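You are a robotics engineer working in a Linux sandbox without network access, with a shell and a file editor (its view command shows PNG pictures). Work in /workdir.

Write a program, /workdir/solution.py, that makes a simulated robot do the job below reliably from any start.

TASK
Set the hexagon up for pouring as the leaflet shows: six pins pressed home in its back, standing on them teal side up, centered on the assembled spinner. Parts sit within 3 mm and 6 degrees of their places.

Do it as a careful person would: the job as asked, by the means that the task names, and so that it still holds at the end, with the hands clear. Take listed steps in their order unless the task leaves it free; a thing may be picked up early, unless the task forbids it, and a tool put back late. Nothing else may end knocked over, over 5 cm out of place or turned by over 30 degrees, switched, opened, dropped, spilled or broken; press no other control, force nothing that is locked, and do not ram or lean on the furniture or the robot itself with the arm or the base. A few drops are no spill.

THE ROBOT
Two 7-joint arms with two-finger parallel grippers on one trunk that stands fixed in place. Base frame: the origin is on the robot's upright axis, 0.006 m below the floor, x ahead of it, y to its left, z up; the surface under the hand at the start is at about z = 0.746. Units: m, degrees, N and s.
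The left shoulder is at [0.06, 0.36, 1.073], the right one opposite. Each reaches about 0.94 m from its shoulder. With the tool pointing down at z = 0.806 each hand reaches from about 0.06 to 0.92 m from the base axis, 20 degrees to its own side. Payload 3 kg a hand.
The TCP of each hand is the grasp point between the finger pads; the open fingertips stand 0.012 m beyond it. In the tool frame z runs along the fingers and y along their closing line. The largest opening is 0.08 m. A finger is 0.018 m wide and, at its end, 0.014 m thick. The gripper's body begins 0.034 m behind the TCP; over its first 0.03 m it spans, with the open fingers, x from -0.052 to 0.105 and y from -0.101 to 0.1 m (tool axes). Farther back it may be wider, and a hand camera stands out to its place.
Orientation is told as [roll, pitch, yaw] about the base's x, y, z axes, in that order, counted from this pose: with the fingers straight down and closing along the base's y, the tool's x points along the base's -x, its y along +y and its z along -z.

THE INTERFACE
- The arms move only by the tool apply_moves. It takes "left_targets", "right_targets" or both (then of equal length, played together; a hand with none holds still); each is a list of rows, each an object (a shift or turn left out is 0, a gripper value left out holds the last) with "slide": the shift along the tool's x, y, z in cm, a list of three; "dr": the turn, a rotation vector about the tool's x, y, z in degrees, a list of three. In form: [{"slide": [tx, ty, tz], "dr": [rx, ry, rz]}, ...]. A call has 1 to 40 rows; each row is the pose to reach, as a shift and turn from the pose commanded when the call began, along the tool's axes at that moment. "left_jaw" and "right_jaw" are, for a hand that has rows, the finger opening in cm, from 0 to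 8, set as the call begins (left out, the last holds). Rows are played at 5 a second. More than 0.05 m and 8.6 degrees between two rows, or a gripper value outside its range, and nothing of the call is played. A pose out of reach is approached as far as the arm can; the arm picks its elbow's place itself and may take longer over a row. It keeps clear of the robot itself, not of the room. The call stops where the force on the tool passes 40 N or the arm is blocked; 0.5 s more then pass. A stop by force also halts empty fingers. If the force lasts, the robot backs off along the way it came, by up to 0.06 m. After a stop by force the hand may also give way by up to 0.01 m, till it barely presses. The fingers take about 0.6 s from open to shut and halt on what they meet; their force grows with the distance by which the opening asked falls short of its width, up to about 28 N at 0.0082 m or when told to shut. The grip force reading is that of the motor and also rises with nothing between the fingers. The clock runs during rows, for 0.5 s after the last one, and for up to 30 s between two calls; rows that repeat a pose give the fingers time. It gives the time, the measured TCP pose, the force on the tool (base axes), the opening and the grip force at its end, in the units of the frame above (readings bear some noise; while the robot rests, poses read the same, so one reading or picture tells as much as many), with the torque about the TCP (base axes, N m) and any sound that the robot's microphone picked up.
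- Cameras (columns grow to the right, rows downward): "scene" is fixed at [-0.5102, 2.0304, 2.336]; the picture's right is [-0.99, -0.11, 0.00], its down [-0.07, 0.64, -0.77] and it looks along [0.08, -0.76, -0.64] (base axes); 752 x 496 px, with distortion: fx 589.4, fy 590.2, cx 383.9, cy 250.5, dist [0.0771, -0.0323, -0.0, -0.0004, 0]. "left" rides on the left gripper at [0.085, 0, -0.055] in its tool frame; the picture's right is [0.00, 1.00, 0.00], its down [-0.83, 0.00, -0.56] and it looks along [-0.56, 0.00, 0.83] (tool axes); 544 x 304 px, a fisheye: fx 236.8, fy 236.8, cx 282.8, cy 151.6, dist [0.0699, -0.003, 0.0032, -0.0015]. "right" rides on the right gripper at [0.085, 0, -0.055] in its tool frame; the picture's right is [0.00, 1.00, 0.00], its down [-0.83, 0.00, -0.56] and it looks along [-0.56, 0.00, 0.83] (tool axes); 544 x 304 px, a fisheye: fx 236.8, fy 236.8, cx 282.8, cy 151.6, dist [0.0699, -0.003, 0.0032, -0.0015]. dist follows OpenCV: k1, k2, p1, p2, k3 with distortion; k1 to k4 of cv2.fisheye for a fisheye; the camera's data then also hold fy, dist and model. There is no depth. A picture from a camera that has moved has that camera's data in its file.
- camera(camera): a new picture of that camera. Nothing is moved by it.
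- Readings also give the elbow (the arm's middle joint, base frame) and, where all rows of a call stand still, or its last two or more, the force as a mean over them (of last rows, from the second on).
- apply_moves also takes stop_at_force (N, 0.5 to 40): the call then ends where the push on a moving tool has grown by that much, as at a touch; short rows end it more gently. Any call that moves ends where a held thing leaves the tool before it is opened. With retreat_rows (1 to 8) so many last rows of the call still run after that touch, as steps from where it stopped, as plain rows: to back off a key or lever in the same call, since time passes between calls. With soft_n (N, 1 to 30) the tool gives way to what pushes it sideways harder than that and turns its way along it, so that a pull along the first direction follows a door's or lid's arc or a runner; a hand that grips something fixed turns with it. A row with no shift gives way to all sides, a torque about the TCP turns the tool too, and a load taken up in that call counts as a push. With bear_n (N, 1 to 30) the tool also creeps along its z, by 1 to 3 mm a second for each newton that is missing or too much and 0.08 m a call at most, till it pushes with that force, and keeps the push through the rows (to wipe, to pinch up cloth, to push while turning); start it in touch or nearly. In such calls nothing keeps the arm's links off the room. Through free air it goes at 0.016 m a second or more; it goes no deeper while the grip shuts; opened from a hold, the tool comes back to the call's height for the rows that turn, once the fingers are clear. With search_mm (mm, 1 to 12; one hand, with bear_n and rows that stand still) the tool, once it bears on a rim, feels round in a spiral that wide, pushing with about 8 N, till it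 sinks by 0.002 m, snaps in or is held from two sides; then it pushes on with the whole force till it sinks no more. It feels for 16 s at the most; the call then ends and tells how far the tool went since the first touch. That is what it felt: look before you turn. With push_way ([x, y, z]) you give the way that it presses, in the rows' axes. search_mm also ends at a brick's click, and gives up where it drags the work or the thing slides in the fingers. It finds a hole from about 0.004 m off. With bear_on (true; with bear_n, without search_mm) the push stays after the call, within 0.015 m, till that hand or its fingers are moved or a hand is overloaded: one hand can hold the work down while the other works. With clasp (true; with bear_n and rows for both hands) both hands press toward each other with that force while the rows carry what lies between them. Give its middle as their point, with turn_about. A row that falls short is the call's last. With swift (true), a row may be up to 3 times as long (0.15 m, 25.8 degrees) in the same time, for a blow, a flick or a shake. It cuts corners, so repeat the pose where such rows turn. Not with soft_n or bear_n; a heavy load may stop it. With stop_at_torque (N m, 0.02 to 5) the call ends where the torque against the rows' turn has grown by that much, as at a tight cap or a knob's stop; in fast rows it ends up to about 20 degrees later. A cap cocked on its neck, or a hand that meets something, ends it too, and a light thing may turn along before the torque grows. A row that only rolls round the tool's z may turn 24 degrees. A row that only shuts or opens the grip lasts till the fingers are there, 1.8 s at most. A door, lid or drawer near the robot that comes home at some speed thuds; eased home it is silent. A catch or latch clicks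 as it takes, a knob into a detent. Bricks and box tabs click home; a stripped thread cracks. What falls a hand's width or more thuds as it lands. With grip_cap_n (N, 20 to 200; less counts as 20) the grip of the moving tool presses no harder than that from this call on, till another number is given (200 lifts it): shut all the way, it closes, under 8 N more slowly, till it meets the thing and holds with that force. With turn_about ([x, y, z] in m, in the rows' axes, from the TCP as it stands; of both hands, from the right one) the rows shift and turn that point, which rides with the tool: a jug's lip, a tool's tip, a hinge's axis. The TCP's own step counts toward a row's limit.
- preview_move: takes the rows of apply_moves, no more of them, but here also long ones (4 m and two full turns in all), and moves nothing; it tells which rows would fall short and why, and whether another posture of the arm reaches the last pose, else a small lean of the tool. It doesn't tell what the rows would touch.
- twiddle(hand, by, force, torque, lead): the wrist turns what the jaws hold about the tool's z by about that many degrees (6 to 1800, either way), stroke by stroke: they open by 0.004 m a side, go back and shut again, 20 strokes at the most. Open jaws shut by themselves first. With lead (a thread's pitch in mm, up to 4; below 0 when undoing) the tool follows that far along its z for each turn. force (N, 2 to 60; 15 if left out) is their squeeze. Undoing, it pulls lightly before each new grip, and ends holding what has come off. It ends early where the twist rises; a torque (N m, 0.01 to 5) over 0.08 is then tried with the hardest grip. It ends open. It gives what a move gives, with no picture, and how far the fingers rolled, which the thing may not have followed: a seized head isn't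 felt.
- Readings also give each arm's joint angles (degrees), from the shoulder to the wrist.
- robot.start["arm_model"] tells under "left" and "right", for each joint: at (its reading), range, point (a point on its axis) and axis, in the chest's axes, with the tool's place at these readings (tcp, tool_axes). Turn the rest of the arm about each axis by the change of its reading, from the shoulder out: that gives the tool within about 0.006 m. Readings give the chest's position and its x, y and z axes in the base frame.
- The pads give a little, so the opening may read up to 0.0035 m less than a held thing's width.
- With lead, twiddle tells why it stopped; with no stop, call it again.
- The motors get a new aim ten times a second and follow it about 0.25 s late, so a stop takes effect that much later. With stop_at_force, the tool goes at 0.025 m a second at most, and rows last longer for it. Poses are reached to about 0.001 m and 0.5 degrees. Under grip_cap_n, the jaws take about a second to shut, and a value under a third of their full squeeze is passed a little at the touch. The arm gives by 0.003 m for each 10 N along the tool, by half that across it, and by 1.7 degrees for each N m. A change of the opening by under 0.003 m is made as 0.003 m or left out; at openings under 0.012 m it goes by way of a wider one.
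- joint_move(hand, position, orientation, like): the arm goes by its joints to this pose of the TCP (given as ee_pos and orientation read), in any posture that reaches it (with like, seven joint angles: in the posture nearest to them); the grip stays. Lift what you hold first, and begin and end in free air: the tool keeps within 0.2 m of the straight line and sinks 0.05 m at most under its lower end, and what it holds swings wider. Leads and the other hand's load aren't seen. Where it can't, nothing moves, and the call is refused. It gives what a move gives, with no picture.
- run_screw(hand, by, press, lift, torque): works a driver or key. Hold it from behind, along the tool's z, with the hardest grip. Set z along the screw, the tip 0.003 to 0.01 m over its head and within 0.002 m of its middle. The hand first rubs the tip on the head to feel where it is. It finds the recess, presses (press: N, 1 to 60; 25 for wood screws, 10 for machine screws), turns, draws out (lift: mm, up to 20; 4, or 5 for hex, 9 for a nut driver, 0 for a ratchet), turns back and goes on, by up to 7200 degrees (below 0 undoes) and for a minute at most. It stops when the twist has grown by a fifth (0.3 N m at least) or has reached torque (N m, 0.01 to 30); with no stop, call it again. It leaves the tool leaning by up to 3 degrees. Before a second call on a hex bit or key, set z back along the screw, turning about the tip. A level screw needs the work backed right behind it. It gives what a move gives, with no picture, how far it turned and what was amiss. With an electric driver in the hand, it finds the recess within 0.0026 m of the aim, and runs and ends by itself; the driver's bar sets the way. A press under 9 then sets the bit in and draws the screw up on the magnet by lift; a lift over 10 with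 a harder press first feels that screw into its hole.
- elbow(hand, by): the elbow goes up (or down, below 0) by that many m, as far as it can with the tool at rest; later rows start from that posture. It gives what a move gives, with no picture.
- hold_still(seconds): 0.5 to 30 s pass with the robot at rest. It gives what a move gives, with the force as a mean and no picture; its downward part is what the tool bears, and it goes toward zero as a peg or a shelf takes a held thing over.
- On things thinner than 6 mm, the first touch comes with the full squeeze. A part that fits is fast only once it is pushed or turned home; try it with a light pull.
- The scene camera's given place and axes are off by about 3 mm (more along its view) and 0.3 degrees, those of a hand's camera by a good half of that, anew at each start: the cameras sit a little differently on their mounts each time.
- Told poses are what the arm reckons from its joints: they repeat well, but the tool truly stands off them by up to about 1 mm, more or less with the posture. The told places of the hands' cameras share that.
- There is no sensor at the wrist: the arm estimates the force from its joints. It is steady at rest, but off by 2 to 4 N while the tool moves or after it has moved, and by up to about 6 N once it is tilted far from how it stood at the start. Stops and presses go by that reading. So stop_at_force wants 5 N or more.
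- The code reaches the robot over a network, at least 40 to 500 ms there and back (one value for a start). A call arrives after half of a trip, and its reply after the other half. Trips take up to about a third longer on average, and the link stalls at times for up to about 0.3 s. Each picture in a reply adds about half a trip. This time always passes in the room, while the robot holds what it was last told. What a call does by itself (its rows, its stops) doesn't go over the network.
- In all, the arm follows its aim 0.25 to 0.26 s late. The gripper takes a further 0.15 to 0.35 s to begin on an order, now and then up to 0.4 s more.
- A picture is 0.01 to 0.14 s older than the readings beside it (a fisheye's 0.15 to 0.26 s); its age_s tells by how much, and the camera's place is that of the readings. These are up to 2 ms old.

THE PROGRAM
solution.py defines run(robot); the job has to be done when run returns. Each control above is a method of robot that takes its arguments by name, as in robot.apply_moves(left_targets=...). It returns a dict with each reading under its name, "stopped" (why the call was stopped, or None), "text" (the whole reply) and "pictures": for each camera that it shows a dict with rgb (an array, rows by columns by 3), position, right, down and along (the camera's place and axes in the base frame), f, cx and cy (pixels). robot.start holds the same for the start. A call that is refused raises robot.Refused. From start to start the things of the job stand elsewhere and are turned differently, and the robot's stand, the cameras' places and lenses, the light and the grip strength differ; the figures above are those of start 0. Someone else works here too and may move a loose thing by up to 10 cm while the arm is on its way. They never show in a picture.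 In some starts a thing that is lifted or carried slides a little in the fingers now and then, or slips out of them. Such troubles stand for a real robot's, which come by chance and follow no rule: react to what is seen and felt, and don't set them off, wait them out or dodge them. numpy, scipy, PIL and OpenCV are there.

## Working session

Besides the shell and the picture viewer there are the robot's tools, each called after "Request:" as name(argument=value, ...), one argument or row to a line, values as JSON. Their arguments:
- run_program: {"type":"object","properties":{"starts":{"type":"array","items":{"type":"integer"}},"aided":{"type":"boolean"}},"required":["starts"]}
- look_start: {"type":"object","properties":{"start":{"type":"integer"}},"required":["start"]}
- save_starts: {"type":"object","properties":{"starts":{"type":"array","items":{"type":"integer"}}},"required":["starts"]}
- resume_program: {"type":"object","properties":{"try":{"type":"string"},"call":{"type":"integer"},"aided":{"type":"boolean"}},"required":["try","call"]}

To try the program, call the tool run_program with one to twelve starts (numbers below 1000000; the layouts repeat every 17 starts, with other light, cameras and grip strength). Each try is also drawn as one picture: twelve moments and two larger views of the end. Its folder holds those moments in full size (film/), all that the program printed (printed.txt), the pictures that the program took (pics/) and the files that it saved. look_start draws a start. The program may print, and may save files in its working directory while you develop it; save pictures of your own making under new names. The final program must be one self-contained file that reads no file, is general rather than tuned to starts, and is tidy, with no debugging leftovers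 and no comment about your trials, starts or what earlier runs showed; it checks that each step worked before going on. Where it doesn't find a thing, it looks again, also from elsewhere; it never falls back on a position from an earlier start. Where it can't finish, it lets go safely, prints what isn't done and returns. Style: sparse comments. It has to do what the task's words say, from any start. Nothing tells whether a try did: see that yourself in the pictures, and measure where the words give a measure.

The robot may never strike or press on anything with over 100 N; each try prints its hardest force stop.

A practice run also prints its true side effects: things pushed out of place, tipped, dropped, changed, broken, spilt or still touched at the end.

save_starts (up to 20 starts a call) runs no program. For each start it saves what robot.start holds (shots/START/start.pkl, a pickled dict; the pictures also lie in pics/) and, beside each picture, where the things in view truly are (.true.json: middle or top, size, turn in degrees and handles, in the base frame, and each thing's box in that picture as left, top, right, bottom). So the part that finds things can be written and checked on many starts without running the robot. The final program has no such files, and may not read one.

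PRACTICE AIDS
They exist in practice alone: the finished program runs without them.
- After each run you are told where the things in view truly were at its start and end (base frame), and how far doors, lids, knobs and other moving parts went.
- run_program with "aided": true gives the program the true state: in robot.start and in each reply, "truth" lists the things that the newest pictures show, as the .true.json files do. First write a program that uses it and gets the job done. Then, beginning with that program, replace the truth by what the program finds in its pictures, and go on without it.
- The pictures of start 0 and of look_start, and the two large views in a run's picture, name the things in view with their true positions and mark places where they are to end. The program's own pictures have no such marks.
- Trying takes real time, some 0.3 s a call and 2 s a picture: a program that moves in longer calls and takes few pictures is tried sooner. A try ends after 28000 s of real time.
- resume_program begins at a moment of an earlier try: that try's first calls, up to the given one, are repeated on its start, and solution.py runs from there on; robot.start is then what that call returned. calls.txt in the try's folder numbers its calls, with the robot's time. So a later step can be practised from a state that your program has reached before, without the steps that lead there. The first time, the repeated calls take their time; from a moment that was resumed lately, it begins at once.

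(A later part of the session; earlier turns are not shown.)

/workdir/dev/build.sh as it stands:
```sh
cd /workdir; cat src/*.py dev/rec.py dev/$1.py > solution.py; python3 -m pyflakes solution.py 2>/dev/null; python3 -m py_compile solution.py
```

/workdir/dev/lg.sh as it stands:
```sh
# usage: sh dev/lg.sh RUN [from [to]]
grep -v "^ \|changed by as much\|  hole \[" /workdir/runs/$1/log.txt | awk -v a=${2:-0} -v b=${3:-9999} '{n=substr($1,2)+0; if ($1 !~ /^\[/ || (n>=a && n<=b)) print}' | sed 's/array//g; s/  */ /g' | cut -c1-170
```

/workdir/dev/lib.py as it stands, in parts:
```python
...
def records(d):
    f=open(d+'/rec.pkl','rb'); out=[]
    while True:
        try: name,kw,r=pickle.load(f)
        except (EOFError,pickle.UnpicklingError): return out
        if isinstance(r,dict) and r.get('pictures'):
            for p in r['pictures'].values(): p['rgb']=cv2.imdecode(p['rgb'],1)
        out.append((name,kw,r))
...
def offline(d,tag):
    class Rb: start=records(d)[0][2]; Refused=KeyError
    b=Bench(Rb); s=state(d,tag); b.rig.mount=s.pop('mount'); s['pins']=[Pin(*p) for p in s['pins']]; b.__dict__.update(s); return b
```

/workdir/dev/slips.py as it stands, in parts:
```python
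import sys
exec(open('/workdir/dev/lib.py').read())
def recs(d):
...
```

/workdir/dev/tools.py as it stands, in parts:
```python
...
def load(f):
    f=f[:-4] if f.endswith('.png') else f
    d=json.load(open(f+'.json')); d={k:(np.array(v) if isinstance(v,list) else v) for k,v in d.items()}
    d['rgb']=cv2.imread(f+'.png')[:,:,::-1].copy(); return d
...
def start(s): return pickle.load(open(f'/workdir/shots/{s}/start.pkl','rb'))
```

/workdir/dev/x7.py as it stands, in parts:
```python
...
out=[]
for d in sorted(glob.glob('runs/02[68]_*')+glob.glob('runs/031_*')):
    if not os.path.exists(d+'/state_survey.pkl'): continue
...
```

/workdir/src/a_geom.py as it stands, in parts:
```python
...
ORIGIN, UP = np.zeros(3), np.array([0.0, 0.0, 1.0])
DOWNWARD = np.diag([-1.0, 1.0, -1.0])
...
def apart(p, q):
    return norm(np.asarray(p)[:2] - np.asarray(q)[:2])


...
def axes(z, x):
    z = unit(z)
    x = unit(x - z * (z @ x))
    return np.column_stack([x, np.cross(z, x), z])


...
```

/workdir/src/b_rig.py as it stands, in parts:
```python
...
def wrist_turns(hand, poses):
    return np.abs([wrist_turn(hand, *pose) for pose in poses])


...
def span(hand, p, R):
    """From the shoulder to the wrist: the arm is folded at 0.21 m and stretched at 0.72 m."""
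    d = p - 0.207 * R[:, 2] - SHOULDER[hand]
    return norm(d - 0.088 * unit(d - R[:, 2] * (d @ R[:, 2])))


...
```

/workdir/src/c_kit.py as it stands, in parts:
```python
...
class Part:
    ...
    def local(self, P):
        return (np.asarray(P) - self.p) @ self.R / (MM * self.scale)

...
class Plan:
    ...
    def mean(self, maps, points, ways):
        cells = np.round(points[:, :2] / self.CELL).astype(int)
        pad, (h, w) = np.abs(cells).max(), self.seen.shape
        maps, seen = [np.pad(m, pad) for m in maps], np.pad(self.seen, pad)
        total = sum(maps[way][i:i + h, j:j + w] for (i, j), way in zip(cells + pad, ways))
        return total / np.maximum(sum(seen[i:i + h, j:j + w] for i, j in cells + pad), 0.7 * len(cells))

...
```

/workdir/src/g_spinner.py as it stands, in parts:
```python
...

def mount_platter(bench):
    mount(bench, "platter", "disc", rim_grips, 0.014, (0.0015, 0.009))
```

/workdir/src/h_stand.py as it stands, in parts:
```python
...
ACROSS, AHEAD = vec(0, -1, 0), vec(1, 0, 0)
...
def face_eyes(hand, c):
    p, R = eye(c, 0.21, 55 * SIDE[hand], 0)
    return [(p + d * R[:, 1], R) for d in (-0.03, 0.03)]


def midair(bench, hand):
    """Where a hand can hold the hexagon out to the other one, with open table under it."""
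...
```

```bash
cd /workdir && cat > dev/x12.py <<'E'
exec(open('/workdir/dev/lib.py').read())
def records(d):
    return [pickle.load(open(d+'/rec.pkl','rb'))]
for d in sorted(glob.glob('runs/02[68]_*')+glob.glob('runs/03[19]_*')):
    if os.path.exists(d+'/state_mount_platter.pkl'):
        b=offline(d,'mount_platter'); c=midair(b,'left')
        print(d,int(d.split('start')[1])%17,b.call,b.parts['platter'].p[:2],c[:2],b.parts['board'].local(c)[:2].round(),round(apart(c,b.parts['platter'].p),2),'L %.3f'%span('left',c-0.083*ACROSS,axes(ACROSS,UP)),'R',np.round([span('right',*p) for p in face_eyes('right',c)+[(c+0.083*ACROSS,DOWNWARD)]],3),wrist_turns('right',face_eyes('right',c)).round())
E
python3 dev/x12.py; python3 - <<'E'
import cv2,numpy as np
d='/workdir/runs/031_start47/pics/'
I=[cv2.imread(d+f) for f in ('000_left.png','004_left.png','008_left.png','005_right.png')]
for i in I: print(np.percentile(i,[1,10,50,90]))
cv2.imwrite('/workdir/m.png',np.vstack([np.hstack(I[:2]),np.hstack(I[2:])]))
E
```

```text
runs/026_start35 1 423 [0.533 0.109] [ 0.662 -0.125] [285.  45.] 0.27 L 0.566 R [0.607 0.658 0.536] [109. 111.]
runs/026_start36 2 338 [0.686 0.051] [ 0.618 -0.204] [165.  60.] 0.26 L 0.557 R [0.566 0.613 0.481] [102. 105.]
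runs/028_start34 0 409 [0.564 0.016] [ 0.55  -0.253] [270.  60.] 0.27 L 0.530 R [0.504 0.548 0.41 ] [ 98. 101.]
runs/028_start40 6 398 [ 0.674 -0.019] [ 0.672 -0.28 ] [345. -15.] 0.26 L 0.643 R [0.616 0.66  0.528] [96. 99.]
runs/028_start41 7 513 [0.619 0.036] [ 0.659 -0.223] [255.  60.] 0.26 L 0.603 R [0.601 0.648 0.518] [101. 103.]
runs/031_start43 9 489 [0.736 0.124] [ 0.667 -0.305] [360.  30.] 0.43 L 0.651 R [0.618 0.66  0.525] [94. 97.]
runs/031_start45 11 449 [ 0.543 -0.067] [ 0.643 -0.321] [315.  60.] 0.27 L 0.643 R [0.596 0.638 0.502] [92. 95.]
runs/031_start46 12 433 [ 0.672 -0.058] [ 0.662 -0.325] [285.  60.] 0.27 L 0.659 R [0.616 0.657 0.521] [92. 95.]
runs/031_start48 14 403 [0.686 0.139] [ 0.662 -0.132] [270. -15.] 0.27 L 0.568 R [0.608 0.659 0.535] [109. 111.]
runs/031_start50 16 470 [0.371 0.121] [ 0.601 -0.01 ] [225.  60.] 0.27 L 0.477 R [0.578 0.633 0.52 ] [120. 122.]
runs/031_start55 4 477 [0.652 0.106] [ 0.664 -0.156] [300. -30.] 0.26 L 0.578 R [0.606 0.656 0.531] [106. 109.]
runs/031_start56 5 373 [0.583 0.101] [ 0.651 -0.162] [315.  60.] 0.27 L 0.569 R [0.594 0.644 0.518] [106. 108.]
runs/031_start59 8 506 [ 0.527 -0.119] [ 0.59  -0.373] [255.  60.] 0.26 L 0.640 R [0.555 0.592 0.455] [86. 90.]
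runs/039_start44 10 453 [0.688 0.171] [ 0.652 -0.096] [345. -45.] 0.27 L 0.544 R [0.608 0.66  0.537] [112. 114.]
runs/039_start51 0 409 [0.564 0.016] [ 0.55  -0.253] [270.  60.] 0.27 L 0.529 R [0.504 0.548 0.41 ] [ 98. 101.]
runs/039_start52 1 558 [0.534 0.108] [ 0.664 -0.126] [285.  45.] 0.27 L 0.568 R [0.608 0.66  0.538] [109. 111.]
runs/039_start53 2 496 [0.687 0.05 ] [ 0.62  -0.204] [165.  60.] 0.26 L 0.558 R [0.569 0.616 0.484] [102. 105.]
runs/039_start54 3 392 [0.545 0.207] [ 0.606 -0.053] [270.  60.] 0.27 L 0.490 R [0.572 0.626 0.508] [116. 118.]
runs/039_start57 6 392 [ 0.675 -0.021] [ 0.658 -0.283] [345. -30.] 0.26 L 0.633 R [0.604 0.648 0.515] [95. 99.]
runs/039_start58 7 462 [0.619 0.036] [ 0.659 -0.224] [255.  60.] 0.26 L 0.603 R [0.601 0.648 0.518] [101. 103.]
runs/039_start60 9 428 [0.734 0.123] [ 0.667 -0.292] [345.  30.] 0.42 L 0.644 R [0.616 0.66  0.525] [95. 98.]
runs/039_start62 11 384 [ 0.54  -0.068] [ 0.643 -0.321] [315.  60.] 0.27 L 0.643 R [0.596 0.638 0.502] [92. 95.]
runs/039_start63 12 426 [ 0.673 -0.058] [ 0.661 -0.324] [285.  60.] 0.27 L 0.658 R [0.615 0.656 0.52 ] [92. 95.]
runs/039_start65 14 406 [0.686 0.138] [ 0.662 -0.131] [270. -15.] 0.27 L 0.567 R [0.607 0.658 0.535] [109. 111.]
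[  0. 198. 255. 255.]
[  0. 168. 255. 255.]
[  0. 224. 255. 255.]
[  0.  55. 131. 191.]
```

View /workdir/m.png

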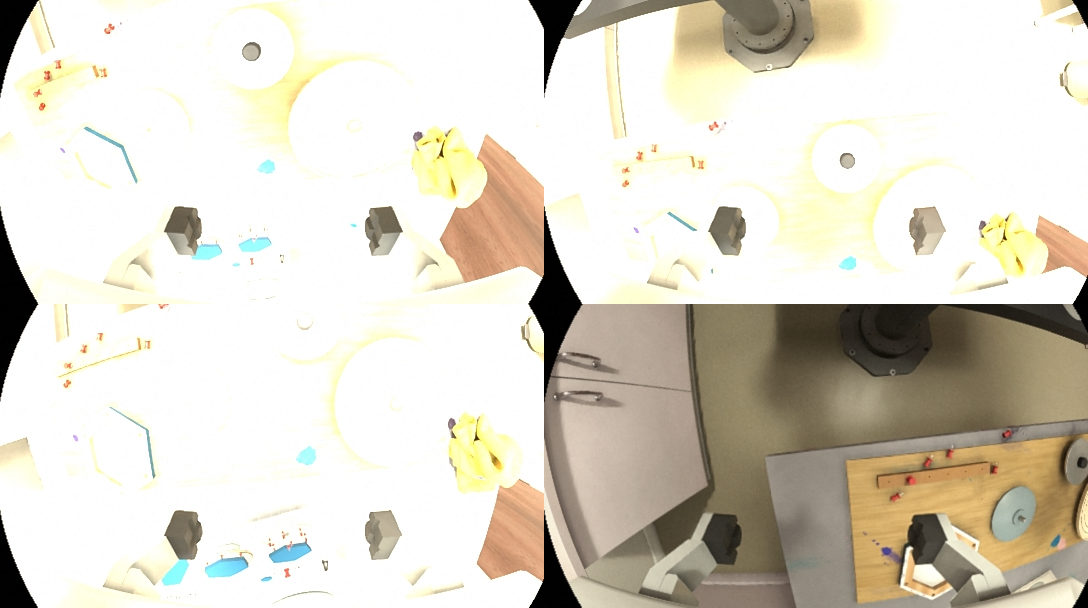

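Request:
save_starts(
  starts=[300,301,302,303,304,305,306,307,308,309,310,311,312,313,314,315,316,317,318,319],
)

```text
shots/300: start.pkl, pics/000_scene.true.json, pics/000_right.true.json, pics/000_left.true.json
shots/301: start.pkl, pics/000_scene.true.json, pics/000_right.true.json, pics/000_left.true.json
shots/302: start.pkl, pics/000_scene.true.json, pics/000_right.true.json, pics/000_left.true.json
shots/303: start.pkl, pics/000_scene.true.json, pics/000_right.true.json, pics/000_left.true.json
shots/304: start.pkl, pics/000_scene.true.json, pics/000_right.true.json, pics/000_left.true.json
shots/305: start.pkl, pics/000_scene.true.json, pics/000_right.true.json, pics/000_left.true.json
shots/306: start.pkl, pics/000_scene.true.json, pics/000_right.true.json, pics/000_left.true.json
shots/307: start.pkl, pics/000_scene.true.json, pics/000_right.true.json, pics/000_left.true.json
shots/308: start.pkl, pics/000_scene.true.json, pics/000_right.true.json, pics/000_left.true.json
shots/309: start.pkl, pics/000_scene.true.json, pics/000_right.true.json, pics/000_left.true.json
shots/310: start.pkl, pics/000_scene.true.json, pics/000_right.true.json, pics/000_left.true.json
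shots/311: start.pkl, pics/000_scene.true.json, pics/000_right.true.json, pics/000_left.true.json
shots/312: start.pkl, pics/000_scene.true.json, pics/000_right.true.json, pics/000_left.true.json
shots/313: start.pkl, pics/000_scene.true.json, pics/000_right.true.json, pics/000_left.true.json
shots/314: start.pkl, pics/000_scene.true.json, pics/000_right.true.json, pics/000_left.true.json
shots/315: start.pkl, pics/000_scene.true.json, pics/000_right.true.json, pics/000_left.true.json
shots/316: start.pkl, pics/000_scene.true.json, pics/000_right.true.json, pics/000_left.true.json
shots/317: start.pkl, pics/000_scene.true.json, pics/000_right.true.json, pics/000_left.true.json
shots/318: start.pkl, pics/000_scene.true.json, pics/000_right.true.json, pics/000_left.true.json
shots/319: start.pkl, pics/000_scene.true.json, pics/000_right.true.json, pics/000_left.true.json
```

Request:
save_starts(
  starts=[320,321,322,323,324,325,326,327,328,329,330,331,332,333,334,335,336,337,338,339],
)

```text
shots/320: start.pkl, pics/000_scene.true.json, pics/000_right.true.json, pics/000_left.true.json
shots/321: start.pkl, pics/000_scene.true.json, pics/000_right.true.json, pics/000_left.true.json
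shots/322: start.pkl, pics/000_scene.true.json, pics/000_right.true.json, pics/000_left.true.json
shots/323: start.pkl, pics/000_scene.true.json, pics/000_right.true.json, pics/000_left.true.json
shots/324: start.pkl, pics/000_scene.true.json, pics/000_right.true.json, pics/000_left.true.json
shots/325: start.pkl, pics/000_scene.true.json, pics/000_right.true.json, pics/000_left.true.json
shots/326: start.pkl, pics/000_scene.true.json, pics/000_right.true.json, pics/000_left.true.json
shots/327: start.pkl, pics/000_scene.true.json, pics/000_right.true.json, pics/000_left.true.json
shots/328: start.pkl, pics/000_scene.true.json, pics/000_right.true.json, pics/000_left.true.json
shots/329: start.pkl, pics/000_scene.true.json, pics/000_right.true.json, pics/000_left.true.json
shots/330: start.pkl, pics/000_scene.true.json, pics/000_right.true.json, pics/000_left.true.json
shots/331: start.pkl, pics/000_scene.true.json, pics/000_right.true.json, pics/000_left.true.json
shots/332: start.pkl, pics/000_scene.true.json, pics/000_right.true.json, pics/000_left.true.json
shots/333: start.pkl, pics/000_scene.true.json, pics/000_right.true.json, pics/000_left.true.json
shots/334: start.pkl, pics/000_scene.true.json, pics/000_right.true.json, pics/000_left.true.json
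shots/335: start.pkl, pics/000_scene.true.json, pics/000_right.true.json, pics/000_left.true.json
shots/336: start.pkl, pics/000_scene.true.json, pics/000_right.true.json, pics/000_left.true.json
shots/337: start.pkl, pics/000_scene.true.json, pics/000_right.true.json, pics/000_left.true.json
shots/338: start.pkl, pics/000_scene.true.json, pics/000_right.true.json, pics/000_left.true.json
shots/339: start.pkl, pics/000_scene.true.json, pics/000_right.true.json, pics/000_left.true.json
```

Request:
save_starts(
  starts=[340,341,342,343,344,345,346,347,348,349,350,351,352,353,354,355,356,357,358,359],
)

```text
shots/340: start.pkl, pics/000_scene.true.json, pics/000_right.true.json, pics/000_left.true.json
shots/341: start.pkl, pics/000_scene.true.json, pics/000_right.true.json, pics/000_left.true.json
shots/342: start.pkl, pics/000_scene.true.json, pics/000_right.true.json, pics/000_left.true.json
shots/343: start.pkl, pics/000_scene.true.json, pics/000_right.true.json, pics/000_left.true.json
shots/344: start.pkl, pics/000_scene.true.json, pics/000_right.true.json, pics/000_left.true.json
shots/345: start.pkl, pics/000_scene.true.json, pics/000_right.true.json, pics/000_left.true.json
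shots/346: start.pkl, pics/000_scene.true.json, pics/000_right.true.json, pics/000_left.true.json
shots/347: start.pkl, pics/000_scene.true.json, pics/000_right.true.json, pics/000_left.true.json
shots/348: start.pkl, pics/000_scene.true.json, pics/000_right.true.json, pics/000_left.true.json
shots/349: start.pkl, pics/000_scene.true.json, pics/000_right.true.json, pics/000_left.true.json
shots/350: start.pkl, pics/000_scene.true.json, pics/000_right.true.json, pics/000_left.true.json
shots/351: start.pkl, pics/000_scene.true.json, pics/000_right.true.json, pics/000_left.true.json
shots/352: start.pkl, pics/000_scene.true.json, pics/000_right.true.json, pics/000_left.true.json
shots/353: start.pkl, pics/000_scene.true.json, pics/000_right.true.json, pics/000_left.true.json
shots/354: start.pkl, pics/000_scene.true.json, pics/000_right.true.json, pics/000_left.true.json
shots/355: start.pkl, pics/000_scene.true.json, pics/000_right.true.json, pics/000_left.true.json
shots/356: start.pkl, pics/000_scene.true.json, pics/000_right.true.json, pics/000_left.true.json
shots/357: start.pkl, pics/000_scene.true.json, pics/000_right.true.json, pics/000_left.true.json
shots/358: start.pkl, pics/000_scene.true.json, pics/000_right.true.json, pics/000_left.true.json
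shots/359: start.pkl, pics/000_scene.true.json, pics/000_right.true.json, pics/000_left.true.json
```

```bash
cd /workdir && python3 - <<'E'
import cv2,numpy as np,glob
out=[]
for f in glob.glob('shots/*/pics/*_left.png')+glob.glob('shots/*/pics/*_right.png'):
    i=cv2.imread(f)[:,60:-60]; out.append(((i.max(2)>=254).mean(),np.median(i),f))
out.sort(reverse=True); print(len(out))
for o in out[:10]: print(o)
out.sort(key=lambda o:o[1])
for o in out[:5]: print(o)
E
```

```text
234
(np.float64(0.9028674280039722), np.float64(255.0), 'shots/47/pics/000_left.png')
(np.float64(0.7469277557100298), np.float64(254.0), 'shots/313/pics/000_left.png')
(np.float64(0.24004623882820258), np.float64(141.0), 'shots/346/pics/000_left.png')
(np.float64(0.17732900943396226), np.float64(179.0), 'shots/205/pics/000_left.png')
(np.float64(0.16212295183714), np.float64(168.0), 'shots/10/pics/000_right.png')
(np.float64(0.15995841608738828), np.float64(173.0), 'shots/305/pics/000_left.png')
(np.float64(0.15403891509433962), np.float64(142.0), 'shots/113/pics/000_left.png')
(np.float64(0.1449385551142006), np.float64(185.0), 'shots/3/pics/000_left.png')
(np.float64(0.13431758937437935), np.float64(158.0), 'shots/325/pics/000_right.png')
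(np.float64(0.12711022840119166), np.float64(177.0), 'shots/357/pics/000_left.png')
(np.float64(0.0), np.float64(80.0), 'shots/210/pics/000_right.png')
(np.float64(0.0), np.float64(83.0), 'shots/333/pics/000_right.png')
(np.float64(0.0), np.float64(88.0), 'shots/315/pics/000_right.png')
(np.float64(0.0), np.float64(92.0), 'shots/112/pics/000_left.png')
(np.float64(0.0), np.float64(93.0), 'shots/200/pics/000_right.png')
```

```bash
cd /workdir && python3 - <<'E'
import cv2,numpy as np,pickle
S=(313,346,113,205)
I=[cv2.imread(f'shots/{s}/pics/000_left.png') for s in S]
cv2.imwrite('/workdir/m.png',np.vstack([np.hstack(I[:2]),np.hstack(I[2:])]))
for s in (47,13,64,313,7,330,346,6):
    try: d=pickle.load(open(f'shots/{s}/start.pkl','rb'))
    except Exception as e: continue
    print(s,s%17,d['left_ee_pos'],d['left_orientation'],d['right_ee_pos'],{k:v for k,v in d['pictures']['left'].items() if k not in('rgb','right','down','along','position','dist')})
E
```

```text
47 13 [0.5303, 0.3779, 1.0653] [0.0, 0.0, 0.0] [0.407, -0.0567, 1.0788] {'f': 236.8, 'cx': 282.8, 'cy': 151.6, 'fy': 236.8, 'model': 'fisheye', 'age_s': 0.171}
13 13 [0.5572, 0.3962, 1.0222] [0.0, 0.0, -0.1] [0.5843, -0.1202, 1.0676] {'f': 236.8, 'cx': 282.8, 'cy': 151.6, 'fy': 236.8, 'model': 'fisheye', 'age_s': 0.244}
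64 13 [0.469, 0.3049, 1.0208] [0.0, 0.0, 0.0] [0.5725, -0.1335, 1.0499] {'f': 236.8, 'cx': 282.8, 'cy': 151.6, 'fy': 236.8, 'model': 'fisheye', 'age_s': 0.178}
313 7 [0.5306, 0.2299, 1.0597] [0.0, 0.0, 0.0] [0.6576, -0.2071, 1.0634] {'f': 236.8, 'cx': 282.8, 'cy': 151.6, 'fy': 236.8, 'model': 'fisheye', 'age_s': 0.167}
7 7 [0.5347, 0.3097, 1.0705] [0.0, 0.0, 0.0] [0.637, -0.2281, 1.0868] {'f': 236.8, 'cx': 282.8, 'cy': 151.6, 'fy': 236.8, 'model': 'fisheye', 'age_s': 0.24}
330 7 [0.5031, 0.2374, 1.0898] [0.0, 0.0, 0.0] [0.652, -0.1842, 0.9905] {'f': 236.8, 'cx': 282.8, 'cy': 151.6, 'fy': 236.8, 'model': 'fisheye', 'age_s': 0.179}
346 6 [0.526, 0.23, 1.0939] [0.0, 0.0, 0.0] [0.5707, -0.2255, 1.0606] {'f': 236.8, 'cx': 282.8, 'cy': 151.6, 'fy': 236.8, 'model': 'fisheye', 'age_s': 0.186}
6 6 [0.5888, 0.2748, 1.0639] [0.0, -0.1, 0.2] [0.5722, -0.2367, 1.0909] {'f': 236.8, 'cx': 282.8, 'cy': 151.6, 'fy': 236.8, 'model': 'fisheye', 'age_s': 0.198}
```

View /workdir/m.png

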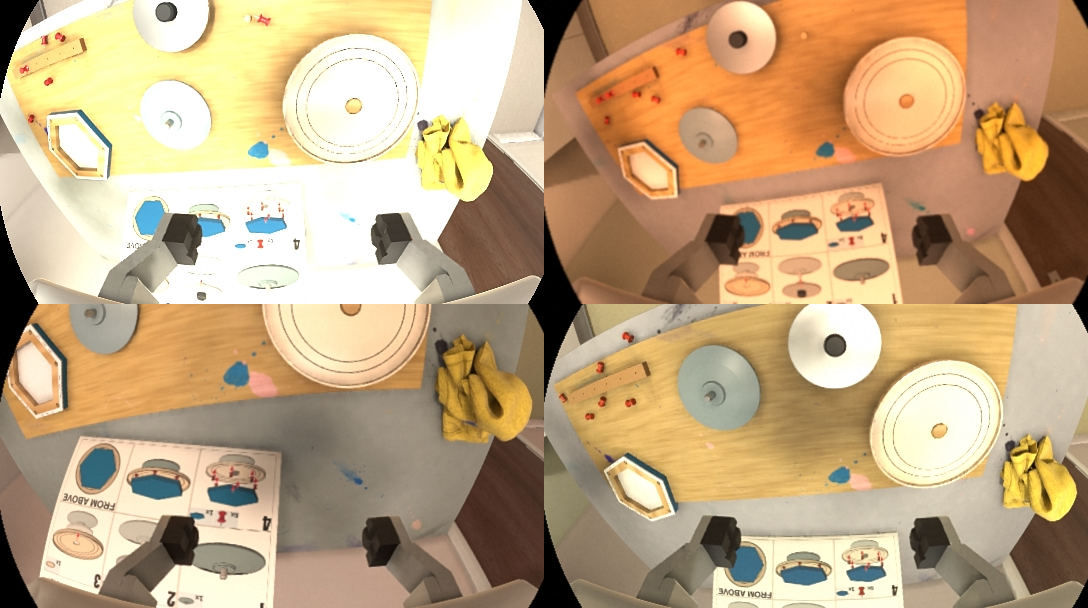

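```bash
cd /workdir && python3 - <<'E'
import cv2,numpy as np,glob
out=[]
for f in glob.glob('shots/*/pics/*_left.png')+glob.glob('shots/*/pics/*_right.png'):
    i=cv2.imread(f)[:,80:-80].astype(np.float32); g=i.mean(2); s=int(f.split('/')[1])
    if s<66: continue
    fin=np.median(i[255:290,20:50].reshape(-1,3),0)
    m=i.reshape(-1,3).mean(0)
    a=np.hypot(cv2.Sobel(cv2.GaussianBlur(g,(0,0),.5),-1,1,0),cv2.Sobel(cv2.GaussianBlur(g,(0,0),.5),-1,0,1)); gb=cv2.GaussianBlur(g,(0,0),2); b=np.hypot(cv2.Sobel(gb,-1,1,0),cv2.Sobel(gb,-1,0,1))
    k=a>np.percentile(a,99); noise=np.median(np.abs(g-cv2.blur(g,(3,3))))
    out.append(dict(s=s,h=f[-8:-4],rg=m[2]/m[1],gb=m[1]/m[0],sharp=a[k].mean()/b[k].mean(),noise=noise/np.median(g)*100,med=np.median(g)))
for key in ('rg','gb','sharp','noise','med'):
    out.sort(key=lambda o:o[key]); print(key,[(o['s'],o['s']%17,o['h'],round(float(o[key]),2)) for o in out[:4]+out[-4:]], round(float(out[len(out)//2][key]),2))
E
sh dev/build.sh full
```

```text
rg [(215, 11, 'ight', 0.96), (200, 13, 'left', 0.98), (328, 5, 'ight', 0.99), (329, 6, 'ight', 1.0), (301, 12, 'ight', 1.25), (325, 2, 'ight', 1.27), (351, 11, 'left', 1.28), (346, 6, 'left', 1.42)] 1.12
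gb [(107, 5, 'ight', 1.07), (313, 7, 'ight', 1.07), (213, 9, 'left', 1.07), (355, 15, 'ight', 1.08), (352, 12, 'ight', 1.36), (337, 14, 'ight', 1.36), (208, 4, 'ight', 1.43), (346, 6, 'left', 1.56)] 1.23
sharp [(132, 13, 'ight', 1.83), (359, 2, 'ight', 1.85), (201, 14, 'ight', 1.85), (352, 12, 'ight', 1.87), (101, 16, 'left', 2.95), (98, 13, 'left', 2.98), (211, 7, 'left', 3.02), (334, 11, 'left', 3.14)] 2.35
noise [(313, 7, 'left', 0.17), (325, 2, 'ight', 0.33), (322, 16, 'left', 0.38), (359, 2, 'left', 0.38), (346, 6, 'ight', 1.31), (109, 7, 'ight', 1.36), (351, 11, 'ight', 1.37), (210, 6, 'ight', 1.78)] 0.66
med [(210, 6, 'ight', 79.0), (333, 10, 'ight', 84.33), (315, 9, 'ight', 90.0), (200, 13, 'ight', 92.0), (205, 1, 'left', 175.0), (338, 15, 'left', 179.33), (81, 13, 'left', 180.67), (313, 7, 'left', 242.33)] 130.67
```

Request:
run_program(
  starts=[313,346,132,359,201,352,210,333,351,208,338,205],
  aided=true,
)

```text
start 313: the program ran to its end; ended at 1001 s after 504 calls; force stops 0; side effects: none; picture: runs/043_start313/film.png
truly, at the start (base frame, m): spinner foot middle [0.618, 0.035, 0.767], turned -85.0 degrees; small turntable disc middle [0.441, 0.067, 0.768], turned -74.0 degrees; round drip platter middle [0.593, 0.343, 0.768], turned -85.0 degrees; small hexagon panel middle [0.678, -0.236, 0.755], turned -90.0 degrees; jumbo pin middle [0.463, 0.197, 0.753], turned 64.0 degrees; jumbo pin middle [0.439, -0.178, 0.753], turned 57.0 degrees; jumbo pin middle [0.441, -0.224, 0.753], turned 167.0 degrees; jumbo pin middle [0.519, -0.245, 0.753], turned -77.0 degrees; jumbo pin middle [0.48, -0.3, 0.762], turned 95.0 degrees; jumbo pin middle [0.599, -0.371, 0.753], turned 128.0 degrees; spinner kit board middle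 [0.578, 0.032, 0.753], turned -85.0 degrees; spinner leaflet middle [0.893, 0.066, 0.871], turned -84.0 degrees
truly, at the end (base frame, m): spinner foot middle [0.618, 0.035, 0.767], turned -85.0 degrees; round drip platter middle [0.619, 0.036, 0.802], turned -82.0 degrees; small hexagon panel middle [0.619, 0.035, 0.825], turned -110.0 degrees; jumbo pin middle [0.59, -0.046, 0.812], turned -44.0 degrees; jumbo pin middle [0.535, 0.019, 0.812], turned 132.0 degrees; jumbo pin middle [0.648, 0.115, 0.812], turned 95.0 degrees; jumbo pin middle [0.675, -0.031, 0.813], turned 65.0 degrees; rumpled yellow t-shirt middle [0.711, 0.595, 0.774], its own corners (two of the hem, then the upper outer ends) [[0.705, 0.674, 0.74], [0.721, 0.603, 0.74], [0.623, 0.54, 0.739], [0.79, 0.656, 0.739]], the middle of its top edge [0.705, 0.511, 0.743], 19% lying open
While pressing the six pins home: the left hand was stopped: stopped in row 16 (left hand): the held thing left the tool; the commanded pose is now the measured one

start 346: the program ran to its end; ended at 915 s after 462 calls; force stops 0; side effects: none; picture: runs/043_start346/film.png
truly, at the start (base frame, m): spinner foot middle [0.675, -0.02, 0.765], turned 105.0 degrees; small turntable disc middle [0.483, 0.092, 0.766], turned 152.0 degrees; round drip platter middle [0.593, 0.371, 0.766], turned -78.0 degrees; small hexagon panel middle [0.771, -0.225, 0.753], turned 39.0 degrees; jumbo pin middle [0.494, -0.035, 0.751], turned 73.0 degrees; jumbo pin middle [0.581, -0.123, 0.751], turned 65.0 degrees; jumbo pin middle [0.567, -0.171, 0.751], turned 84.0 degrees; jumbo pin middle [0.554, -0.234, 0.76], turned 102.0 degrees; jumbo pin middle [0.562, -0.273, 0.76], turned 102.0 degrees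; jumbo pin middle [0.624, -0.298, 0.751], turned 146.0 degrees; spinner kit board middle [0.617, 0.065, 0.751], turned -78.0 degrees
truly, at the end (base frame, m): spinner foot middle [0.675, -0.02, 0.765], turned 105.0 degrees; round drip platter middle [0.675, -0.02, 0.8], turned -82.0 degrees; small hexagon panel middle [0.675, -0.019, 0.823], turned -52.0 degrees; jumbo pin middle [0.643, -0.097, 0.811], turned -119.0 degrees; jumbo pin middle [0.591, -0.03, 0.81], turned -56.0 degrees; rumpled yellow t-shirt middle [0.683, 0.652, 0.773], its own corners (two of the hem, then the upper outer ends) [[0.669, 0.73, 0.738], [0.693, 0.662, 0.738], [0.602, 0.588, 0.738], [0.754, 0.722, 0.738]], the middle of its top edge [0.687, 0.569, 0.742], 19% lying open

start 132: the program ran to its end; ended at 1474 s after 800 calls; force stops 0; side effects: spin pin2 on the floor; picture: runs/043_start132/film.png
truly, at the start (base frame, m): spinner foot middle [0.632, 0.137, 0.77], turned -84.0 degrees; small turntable disc middle [0.506, 0.333, 0.771], turned -84.0 degrees; round drip platter middle [0.633, 0.502, 0.771], turned -84.0 degrees; small hexagon panel middle [0.732, -0.05, 0.758], turned -1.0 degrees; jumbo pin middle [0.447, 0.085, 0.748], turned -156.0 degrees; jumbo pin middle [0.519, 0.052, 0.756], turned -7.0 degrees; jumbo pin middle [0.485, -0.061, 0.756], turned -15.0 degrees; jumbo pin middle [0.502, -0.106, 0.756], turned -33.0 degrees; jumbo pin middle [0.537, -0.144, 0.765], turned 96.0 degrees; jumbo pin middle [0.571, -0.164, 0.756], turned -60.0 degrees; spinner kit board middle [0.626, 0.191, 0.756], turned -84.0 degrees
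truly, at the end (base frame, m): spinner foot middle [0.632, 0.137, 0.77], turned -84.0 degrees; small turntable disc middle [0.506, 0.333, 0.771], turned -84.0 degrees; round drip platter middle [0.634, 0.502, 0.771], turned -84.0 degrees; small hexagon panel middle [0.691, -0.1, 0.758], turned 0.0 degrees; jumbo pin middle [0.735, -0.026, 0.771], turned -175.0 degrees; jumbo pin middle [0.649, -0.025, 0.771], turned 93.0 degrees; jumbo pin middle [0.648, -0.174, 0.771], turned 71.0 degrees; jumbo pin middle [0.606, -0.099, 0.77], turned 98.0 degrees; jumbo pin middle [0.777, -0.1, 0.771], turned 53.0 degrees; spinner kit board middle [0.627, 0.191, 0.756], turned -84.0 degrees; spinner leaflet middle [1.001, 0.204, 0.874], turned -71.0 degrees
While pressing the six pins home: not all six pins are home

start 359: the program ran to its end; ended at 881 s after 476 calls; force stops 0; side effects: none; picture: runs/043_start359/film.png
truly, at the start (base frame, m): spinner foot middle [0.685, 0.051, 0.777], turned -11.0 degrees; small turntable disc middle [0.543, 0.141, 0.778], turned -105.0 degrees; round drip platter middle [0.717, 0.25, 0.778], turned -105.0 degrees; small hexagon panel middle [0.633, -0.282, 0.765], turned -116.0 degrees; jumbo pin middle [0.56, -0.081, 0.764], turned 172.0 degrees; jumbo pin middle [0.436, -0.19, 0.772], turned 75.0 degrees; jumbo pin middle [0.426, -0.228, 0.772], turned 75.0 degrees; jumbo pin middle [0.416, -0.265, 0.772], turned 75.0 degrees; jumbo pin middle [0.384, -0.281, 0.764], turned 34.0 degrees; jumbo pin middle [0.42, -0.344, 0.764], turned -71.0 degrees; spinner kit board middle [0.603, -0.03, 0.764], turned -105.0 degrees; spinner leaflet middle [0.959, -0.156, 0.882], turned -91.0 degrees
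truly, at the end (base frame, m): spinner foot middle [0.686, 0.051, 0.777], turned -11.0 degrees; round drip platter middle [0.686, 0.051, 0.811], turned -102.0 degrees; small hexagon panel middle [0.686, 0.051, 0.834], turned -166.0 degrees; jumbo pin middle [0.663, -0.029, 0.821], turned 42.0 degrees; jumbo pin middle [0.605, 0.031, 0.823], turned 33.0 degrees
While pressing the six pins home: the right hand was stopped: stopped in row 6 (right hand): the held thing left the tool; the commanded pose is now the measured one

start 201: the program ran to its end; ended at 909 s after 485 calls; force stops 0; side effects: none; picture: runs/043_start201/film.png
truly, at the start (base frame, m): spinner foot middle [0.684, 0.138, 0.763], turned -83.0 degrees; small turntable disc middle [0.521, 0.066, 0.763], turned -38.0 degrees; round drip platter middle [0.649, 0.431, 0.764], turned -83.0 degrees; small hexagon panel middle [0.789, -0.162, 0.751], turned 15.0 degrees; jumbo pin middle [0.726, 0.022, 0.749], turned -14.0 degrees; jumbo pin middle [0.507, -0.074, 0.747], turned -162.0 degrees; jumbo pin middle [0.555, -0.112, 0.757], turned 97.0 degrees; jumbo pin middle [0.601, -0.14, 0.749], turned -109.0 degrees; jumbo pin middle [0.55, -0.229, 0.749], turned 172.0 degrees; jumbo pin middle [0.612, -0.248, 0.749], turned -84.0 degrees; spinner kit board middle [0.646, 0.133, 0.749], turned -83.0 degrees
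truly, at the end (base frame, m): spinner foot middle [0.685, 0.138, 0.763], turned -83.0 degrees; round drip platter middle [0.685, 0.139, 0.796], turned -82.0 degrees; small hexagon panel middle [0.685, 0.138, 0.819], turned 140.0 degrees; jumbo pin middle [0.608, 0.11, 0.806], turned 9.0 degrees; jumbo pin middle [0.671, 0.057, 0.807], turned 43.0 degrees

start 352: the program ran to its end; ended at 1300 s after 676 calls; force stops 0; side effects: none; picture: runs/043_start352/film.png
truly, at the start (base frame, m): spinner foot middle [0.672, -0.059, 0.775], turned -119.0 degrees; small turntable disc middle [0.511, 0.006, 0.776], turned 93.0 degrees; round drip platter middle [0.72, 0.276, 0.776], turned -98.0 degrees; small hexagon panel middle [0.648, -0.383, 0.763], turned 85.0 degrees; jumbo pin middle [0.479, 0.142, 0.759], turned 71.0 degrees; jumbo pin middle [0.658, -0.238, 0.761], turned 20.0 degrees; jumbo pin middle [0.514, -0.242, 0.761], turned 14.0 degrees; jumbo pin middle [0.524, -0.273, 0.761], turned 81.0 degrees; jumbo pin middle [0.474, -0.33, 0.77], turned 82.0 degrees; jumbo pin middle [0.449, -0.322, 0.761], turned -152.0 degrees; spinner kit board middle [0.64, -0.025, 0.761], turned -98.0 degrees
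truly, at the end (base frame, m): spinner foot middle [0.672, -0.059, 0.775], turned -119.0 degrees; round drip platter middle [0.672, -0.059, 0.81], turned -98.0 degrees; small hexagon panel middle [0.673, -0.058, 0.834], turned 66.0 degrees; jumbo pin middle [0.588, -0.066, 0.821], turned -126.0 degrees; jumbo pin middle [0.638, -0.136, 0.821], turned 13.0 degrees; jumbo pin middle [0.623, 0.012, 0.821], turned 51.0 degrees
While pressing the six pins home: the left hand was stopped: stopped in row 3 (left hand): the held thing left the tool; the commanded pose is now the measured one
While pressing the six pins home: something is in the way of the fingers
While pressing the six pins home: the pin is not in the left hand
While pressing the six pins home: the right hand was stopped: stopped in row 4 (right hand): the held thing left the tool; the commanded pose is now the measured one
While pressing the six pins home: the left hand was stopped: stopped in row 15 (left hand): the held thing left the tool; the commanded pose is now the measured one

start 210: the program ran to its end; ended at 873 s after 442 calls; force stops 0; side effects: none; picture: runs/043_start210/film.png
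truly, at the start (base frame, m): spinner foot middle [0.675, -0.02, 0.765], turned 105.0 degrees; small turntable disc middle [0.483, 0.092, 0.766], turned 152.0 degrees; round drip platter middle [0.593, 0.371, 0.766], turned -78.0 degrees; small hexagon panel middle [0.771, -0.225, 0.753], turned 39.0 degrees; jumbo pin middle [0.494, -0.035, 0.751], turned 73.0 degrees; jumbo pin middle [0.581, -0.123, 0.751], turned 65.0 degrees; jumbo pin middle [0.567, -0.171, 0.751], turned 84.0 degrees; jumbo pin middle [0.554, -0.234, 0.76], turned 102.0 degrees; jumbo pin middle [0.562, -0.273, 0.76], turned 102.0 degrees; jumbo pin middle [0.624, -0.298, 0.751], turned 146.0 degrees; spinner kit board middle [0.617, 0.065, 0.751], turned -78.0 degrees
truly, at the end (base frame, m): spinner foot middle [0.675, -0.02, 0.765], turned 105.0 degrees; round drip platter middle [0.675, -0.019, 0.8], turned -81.0 degrees; small hexagon panel middle [0.675, -0.02, 0.823], turned 68.0 degrees; jumbo pin middle [0.591, -0.032, 0.81], turned 67.0 degrees; jumbo pin middle [0.644, -0.098, 0.81], turned 64.0 degrees; rumpled yellow t-shirt middle [0.683, 0.652, 0.773], its own corners (two of the hem, then the upper outer ends) [[0.669, 0.73, 0.738], [0.693, 0.662, 0.738], [0.602, 0.588, 0.738], [0.754, 0.722, 0.738]], the middle of its top edge [0.687, 0.569, 0.742], 19% lying open
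While pressing the six pins home: the hexagon has moved

start 333: the program ran to its end; ended at 1066 s after 501 calls; force stops 0; side effects: none; picture: runs/043_start333/film.png
truly, at the start (base frame, m): spinner foot middle [0.687, 0.17, 0.776], turned -5.0 degrees; small turntable disc middle [0.503, 0.355, 0.776], turned -78.0 degrees; round drip platter middle [0.605, 0.522, 0.777], turned -78.0 degrees; small hexagon panel middle [0.759, -0.093, 0.764], turned -1.0 degrees; jumbo pin middle [0.553, 0.143, 0.763], turned -137.0 degrees; jumbo pin middle [0.616, 0.048, 0.763], turned 2.0 degrees; jumbo pin middle [0.507, -0.011, 0.756], turned 166.0 degrees; jumbo pin middle [0.599, -0.045, 0.763], turned -80.0 degrees; jumbo pin middle [0.606, -0.097, 0.763], turned -171.0 degrees; jumbo pin middle [0.563, -0.169, 0.763], turned -13.0 degrees; spinner kit board middle [0.628, 0.234, 0.763], turned -78.0 degrees
truly, at the end (base frame, m): spinner foot middle [0.688, 0.17, 0.776], turned -5.0 degrees; small turntable disc middle [0.688, 0.171, 0.799], turned -77.0 degrees; round drip platter middle [0.688, 0.17, 0.808], turned -80.0 degrees; small hexagon panel middle [0.689, 0.171, 0.83], turned -97.0 degrees; jumbo pin middle [0.616, 0.139, 0.818], turned 163.0 degrees; jumbo pin middle [0.679, 0.092, 0.819], turned 116.0 degrees

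start 351: the program ran to its end; ended at 973 s after 462 calls; force stops 1, the hardest at 40 N; side effects: none; picture: runs/043_start351/film.png
truly, at the start (base frame, m): spinner foot middle [0.54, -0.068, 0.769], turned 79.0 degrees; small turntable disc middle [0.435, 0.127, 0.77], turned -84.0 degrees; round drip platter middle [0.56, 0.291, 0.77], turned -84.0 degrees; small hexagon panel middle [0.612, -0.271, 0.757], turned -84.0 degrees; jumbo pin middle [0.38, -0.136, 0.753], turned -178.0 degrees; jumbo pin middle [0.451, -0.223, 0.764], turned 96.0 degrees; jumbo pin middle [0.426, -0.242, 0.755], turned -91.0 degrees; jumbo pin middle [0.499, -0.263, 0.755], turned -101.0 degrees; jumbo pin middle [0.488, -0.34, 0.755], turned 76.0 degrees; jumbo pin middle [0.565, -0.391, 0.755], turned -86.0 degrees; spinner kit board middle [0.552, -0.013, 0.756], turned -84.0 degrees; spinner leaflet middle [0.876, -0.015, 0.874], turned -96.0 degrees
truly, at the end (base frame, m): spinner foot middle [0.54, -0.068, 0.769], turned 79.0 degrees; round drip platter middle [0.54, -0.068, 0.803], turned -82.0 degrees; small hexagon panel middle [0.54, -0.068, 0.826], turned 179.0 degrees; jumbo pin middle [0.496, -0.14, 0.814], turned -28.0 degrees; jumbo pin middle [0.58, -0.142, 0.814], turned 51.0 degrees; jumbo pin middle [0.456, -0.066, 0.814], turned 72.0 degrees; rumpled yellow t-shirt middle [0.674, 0.549, 0.777], its own corners (two of the hem, then the upper outer ends) [[0.669, 0.628, 0.743], [0.685, 0.557, 0.743], [0.586, 0.495, 0.742], [0.754, 0.609, 0.742]], the middle of its top edge [0.668, 0.465, 0.746], 19% lying open

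start 208: the program ran to its end; ended at 1059 s after 520 calls; force stops 0; side effects: none; picture: runs/043_start208/film.png
truly, at the start (base frame, m): spinner foot middle [0.649, 0.105, 0.759], turned 49.0 degrees; small turntable disc middle [0.507, 0.264, 0.76], turned -79.0 degrees; round drip platter middle [0.614, 0.436, 0.76], turned -79.0 degrees; small hexagon panel middle [0.765, -0.15, 0.747], turned -54.0 degrees; jumbo pin middle [0.505, -0.019, 0.746], turned -176.0 degrees; jumbo pin middle [0.595, -0.054, 0.746], turned 130.0 degrees; jumbo pin middle [0.529, -0.119, 0.746], turned -155.0 degrees; jumbo pin middle [0.595, -0.138, 0.746], turned 166.0 degrees; jumbo pin middle [0.555, -0.175, 0.746], turned -29.0 degrees; jumbo pin middle [0.632, -0.227, 0.746], turned -93.0 degrees; spinner kit board middle [0.634, 0.138, 0.746], turned -79.0 degrees
truly, at the end (base frame, m): spinner foot middle [0.65, 0.106, 0.759], turned 50.0 degrees; round drip platter middle [0.649, 0.106, 0.793], turned -82.0 degrees; small hexagon panel middle [0.649, 0.105, 0.815], turned -163.0 degrees; jumbo pin middle [0.629, 0.025, 0.803], turned 85.0 degrees; jumbo pin middle [0.57, 0.082, 0.803], turned 90.0 degrees; rumpled yellow t-shirt middle [0.709, 0.692, 0.768], its own corners (two of the hem, then the upper outer ends) [[0.697, 0.771, 0.733], [0.719, 0.701, 0.733], [0.626, 0.631, 0.733], [0.782, 0.76, 0.733]], the middle of its top edge [0.71, 0.609, 0.736], 19% lying open

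start 338: the program ran to its end; ended at 903 s after 485 calls; force stops 1, the hardest at 40 N; side effects: none; picture: runs/043_start338/film.png
truly, at the start (base frame, m): spinner foot middle [0.575, 0.201, 0.771], turned 11.0 degrees; small turntable disc middle [0.4, 0.29, 0.772], turned -84.0 degrees; round drip platter middle [0.519, 0.45, 0.772], turned -84.0 degrees; small hexagon panel middle [0.569, -0.066, 0.759], turned 31.0 degrees; jumbo pin middle [0.314, 0.208, 0.75], turned -107.0 degrees; jumbo pin middle [0.387, 0.133, 0.758], turned 26.0 degrees; jumbo pin middle [0.406, -0.111, 0.758], turned 7.0 degrees; jumbo pin middle [0.396, -0.143, 0.758], turned 67.0 degrees; jumbo pin middle [0.414, -0.189, 0.758], turned 153.0 degrees; jumbo pin middle [0.491, -0.252, 0.758], turned 113.0 degrees; spinner kit board middle [0.514, 0.156, 0.758], turned -84.0 degrees
truly, at the end (base frame, m): spinner foot middle [0.576, 0.201, 0.771], turned 12.0 degrees; round drip platter middle [0.577, 0.202, 0.804], turned -113.0 degrees; small hexagon panel middle [0.577, 0.202, 0.827], turned 143.0 degrees; jumbo pin middle [0.642, 0.154, 0.814], turned -62.0 degrees; jumbo pin middle [0.587, 0.282, 0.814], turned 69.0 degrees; jumbo pin middle [0.503, 0.17, 0.814], turned 155.0 degrees; jumbo pin middle [0.513, 0.25, 0.814], turned 158.0 degrees; jumbo pin middle [0.568, 0.122, 0.815], turned 90.0 degrees; rumpled yellow t-shirt middle [0.628, 0.723, 0.78], its own corners (two of the hem, then the upper outer ends) [[0.62, 0.802, 0.745], [0.638, 0.731, 0.746], [0.542, 0.666, 0.745], [0.705, 0.787, 0.745]], the middle of its top edge [0.625, 0.64, 0.749], 19% lying open

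start 205: the program ran to its end; ended at 972 s after 529 calls; force stops 0; side effects: none; picture: runs/043_start205/film.png
truly, at the start (base frame, m): spinner foot middle [0.532, 0.108, 0.757], turned 16.0 degrees; small turntable disc middle [0.473, 0.274, 0.758], turned -83.0 degrees; round drip platter middle [0.591, 0.434, 0.758], turned -83.0 degrees; small hexagon panel middle [0.735, -0.141, 0.746], turned -8.0 degrees; jumbo pin middle [0.437, -0.032, 0.737], turned 158.0 degrees; jumbo pin middle [0.539, -0.066, 0.744], turned 100.0 degrees; jumbo pin middle [0.473, -0.111, 0.744], turned 143.0 degrees; jumbo pin middle [0.532, -0.136, 0.744], turned 130.0 degrees; jumbo pin middle [0.555, -0.192, 0.744], turned 87.0 degrees; jumbo pin middle [0.504, -0.257, 0.744], turned 26.0 degrees; spinner kit board middle [0.588, 0.142, 0.744], turned -83.0 degrees
truly, at the end (base frame, m): spinner foot middle [0.533, 0.108, 0.757], turned 16.0 degrees; round drip platter middle [0.533, 0.109, 0.79], turned -82.0 degrees; small hexagon panel middle [0.533, 0.109, 0.812], turned 132.0 degrees; jumbo pin middle [0.508, 0.033, 0.801], turned 87.0 degrees; jumbo pin middle [0.454, 0.092, 0.8], turned 85.0 degrees; jumbo pin middle [0.587, 0.05, 0.8], turned 70.0 degrees; rumpled yellow t-shirt middle [0.698, 0.709, 0.766], its own corners (two of the hem, then the upper outer ends) [[0.69, 0.788, 0.732], [0.709, 0.717, 0.732], [0.612, 0.651, 0.731], [0.775, 0.773, 0.731]], the middle of its top edge [0.696, 0.626, 0.735], 19% lying open
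```

```bash
cd /workdir && sh dev/lg.sh 043_start132 0 400 | grep -v "hover\|short\|push\|handover"; python3 dev/slips.py '/workdir/runs/043*'; cat dev/w2.py; grep -B3 "passed its limit" runs/043_*/log.txt runs/039_start62/log.txt| cut -c1-220
```

```text
[27 55s] CHECKPOINT survey
[31 72s] refind hexagon [ 0.6 0. -0.5] 0.0 0.98
[31 72s] shift [ 0.7325 -0.0505 0.7648] [ 0.6886 -0.1018 0.7655] 0 4 6 [0, 1, 2, 3, 4, 5]
[33 75s] last look hexagon [0.4 0.1 0.5] 0.96
[37 81s] text: heard: thud, thud
[37 81s] gripped right 0.0183
[38 85s] text: heard: thud, thud
[46 99s] refind hexagon [ 0.1 0.1 -0.2] 0.0 0.98
[51 112s] examined left [ 0.5749 -0.1682 0.7575] (([ 0.5729, -0.1686, 0.7558]), ([-0.5051, 0.8631, 0. ]), 0.01)
[56 121s] gripped left 0.0151
[66 138s] examined left [0.5985 0.0181 0.7555] (([0.597 , 0.0189, 0.7556]), ([-0.5225, 0.8526, 0. ]), 0.01)
[71 147s] gripped left 0.0003
[83 168s] gripped right 0.0122
[108 215s] examined left [ 0.5238 -0.145 0.7575] None
[112 222s] examined left [ 0.4864 -0.0626 0.7575] None
[116 227s] examined left [0.4597 0.0738 0.7575] (([0.4492, 0.0812, 0.7474]), ([-0.4341, 0.9009, 0. ]), 0.02)
[121 236s] gripped left 0.0
[133 257s] gripped right 0.0125
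[160 307s] examined left [0.523 0.0535 0.7575] (([0.5237, 0.0506, 0.7556]), ([-0.9945, 0.1047, 0. ]), 0.03)
[165 316s] gripped left 0.0153
[175 332s] examined left [0.5848 0.0011 0.7555] (([0.585 , 0.0008, 0.7556]), ([-0.9074, 0.4204, 0. ]), 0.02)
[180 340s] gripped left 0.0003
[192 362s] gripped right 0.0125
[215 402s] examined right [ 0.5469 -0.1514 0.7575] (([ 0.5365, -0.1445, 0.769 ]), ([-0., -0., -1.]), 0.01)
[220 411s] gripped right 0.0118
[241 444s] examined left [ 0.5061 -0.1093 0.7558] (([ 0.5062, -0.109 , 0.7558]), ([-0.8434, 0.5372, 0. ]), 0.02)
[246 452s] gripped left 0.0003
[259 475s] gripped right 0.0127
RuntimeError: call limit

43_start313 175 left row 16 of 16 op 0.013 dt 5.6 from [-174.  -99.   42.] at [135.  15.  39.] landed [114. -11.   8.] 
43_start352 74 left row 3 of 13 op 0.0003 dt 2.4 from [-89. -37.  42.] at [-90. -33.  42.] landed [-86. -19.  13.] 
43_start352 321 right row 4 of 6 op 0.0112 dt 2.7 from [ 315. -120.   55.] at [338. -36.  57.] landed [498. -18.  -1.] 
43_start352 456 left row 15 of 16 op 0.0003 dt 6.1 from [-91. -14.  58.] at [-111.  -17.  155.] landed None thud
43_start359 257 right row 6 of 11 op 0.0123 dt 3.5 from [ 200. -121.   56.] at [289.  15.  70.] landed [232. -49.   8.] 
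exec(open('/workdir/dev/lib.py').read())
d=sys.argv[1]; a,b=map(int,sys.argv[2].split('-'))
R=records(d); last=None
for n,(name,kw,r) in enumerate(R):
    if a<=n<=b and name=='camera':
        T=r.get('truth',[])
        P=[t for t in T if t['name'].endswith('panel')]
        s='%s | '%([(t['centre'],t['yaw'],t['tilt']) for t in P],)+' '.join('%s/%s'%(np.round(np.array(t['centre'])*1000).astype(int),t['tilt']) for t in T if t['name'].endswith('pin'))
        if s!=last: print(n,kw['camera'][0],s)
        last=s
runs/043_start338/log.txt-[193 376s] short 3.1 [-1.8 -2.   6.6]
runs/043_start338/log.txt-[198 381s]    push 6.0 0.2 [-5.2 -3.8 13.3] 1
runs/043_start338/log.txt-[208 399s] examined left [0.3271 0.1957 0.7589] (array([0.3183, 0.2085, 0.7486]), array([-0.9955,  0.0951,  0.    ]), 0.02)
runs/043_start338/log.txt:[213 407s]    stopped: stopped in row 2 (left hand): the force on the tool passed its limit at 40 N (the readings are from after the stop); the commanded pose is now the mea
--
runs/043_start351/log.txt-[131 280s] hover [-0.6  0.3 -0.5] [-0.02 -0.03  1.  ] 0.01 hex [ 0.9 -0.1 -0.1] 1.0
runs/043_start351/log.txt-[134 285s]    stopped: stopped in row 4 (right hand): the force on the tool changed by as much as was asked; the commanded pose now lies on the row's line, as far along as t
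runs/043_start351/log.txt-[134 285s] short 2.5 [ 0.  -0.1  1.5]
runs/043_start351/log.txt:[140 293s]    stopped: stopped in row 2 (right hand): the force on the tool passed its limit at 40 N (the readings are from after the stop); the commanded pose is now the me
--
runs/039_start62/log.txt-[250 538s] gripped right 0.0123
runs/039_start62/log.txt-[257 561s] hover [ 0.  -0.4 -1.4] [-0.04  0.01  1.  ] 0.01 hex [-0.3  0.6  0.3] 0.94
runs/039_start62/log.txt-[260 567s] short 1.8 [-0.5  2.4  5.8]
runs/039_start62/log.txt:[265 574s]    stopped: stopped in row 2 (right hand): the force on the tool passed its limit at 40 N (the readings are from after the stop); the commanded pose is now the me
```

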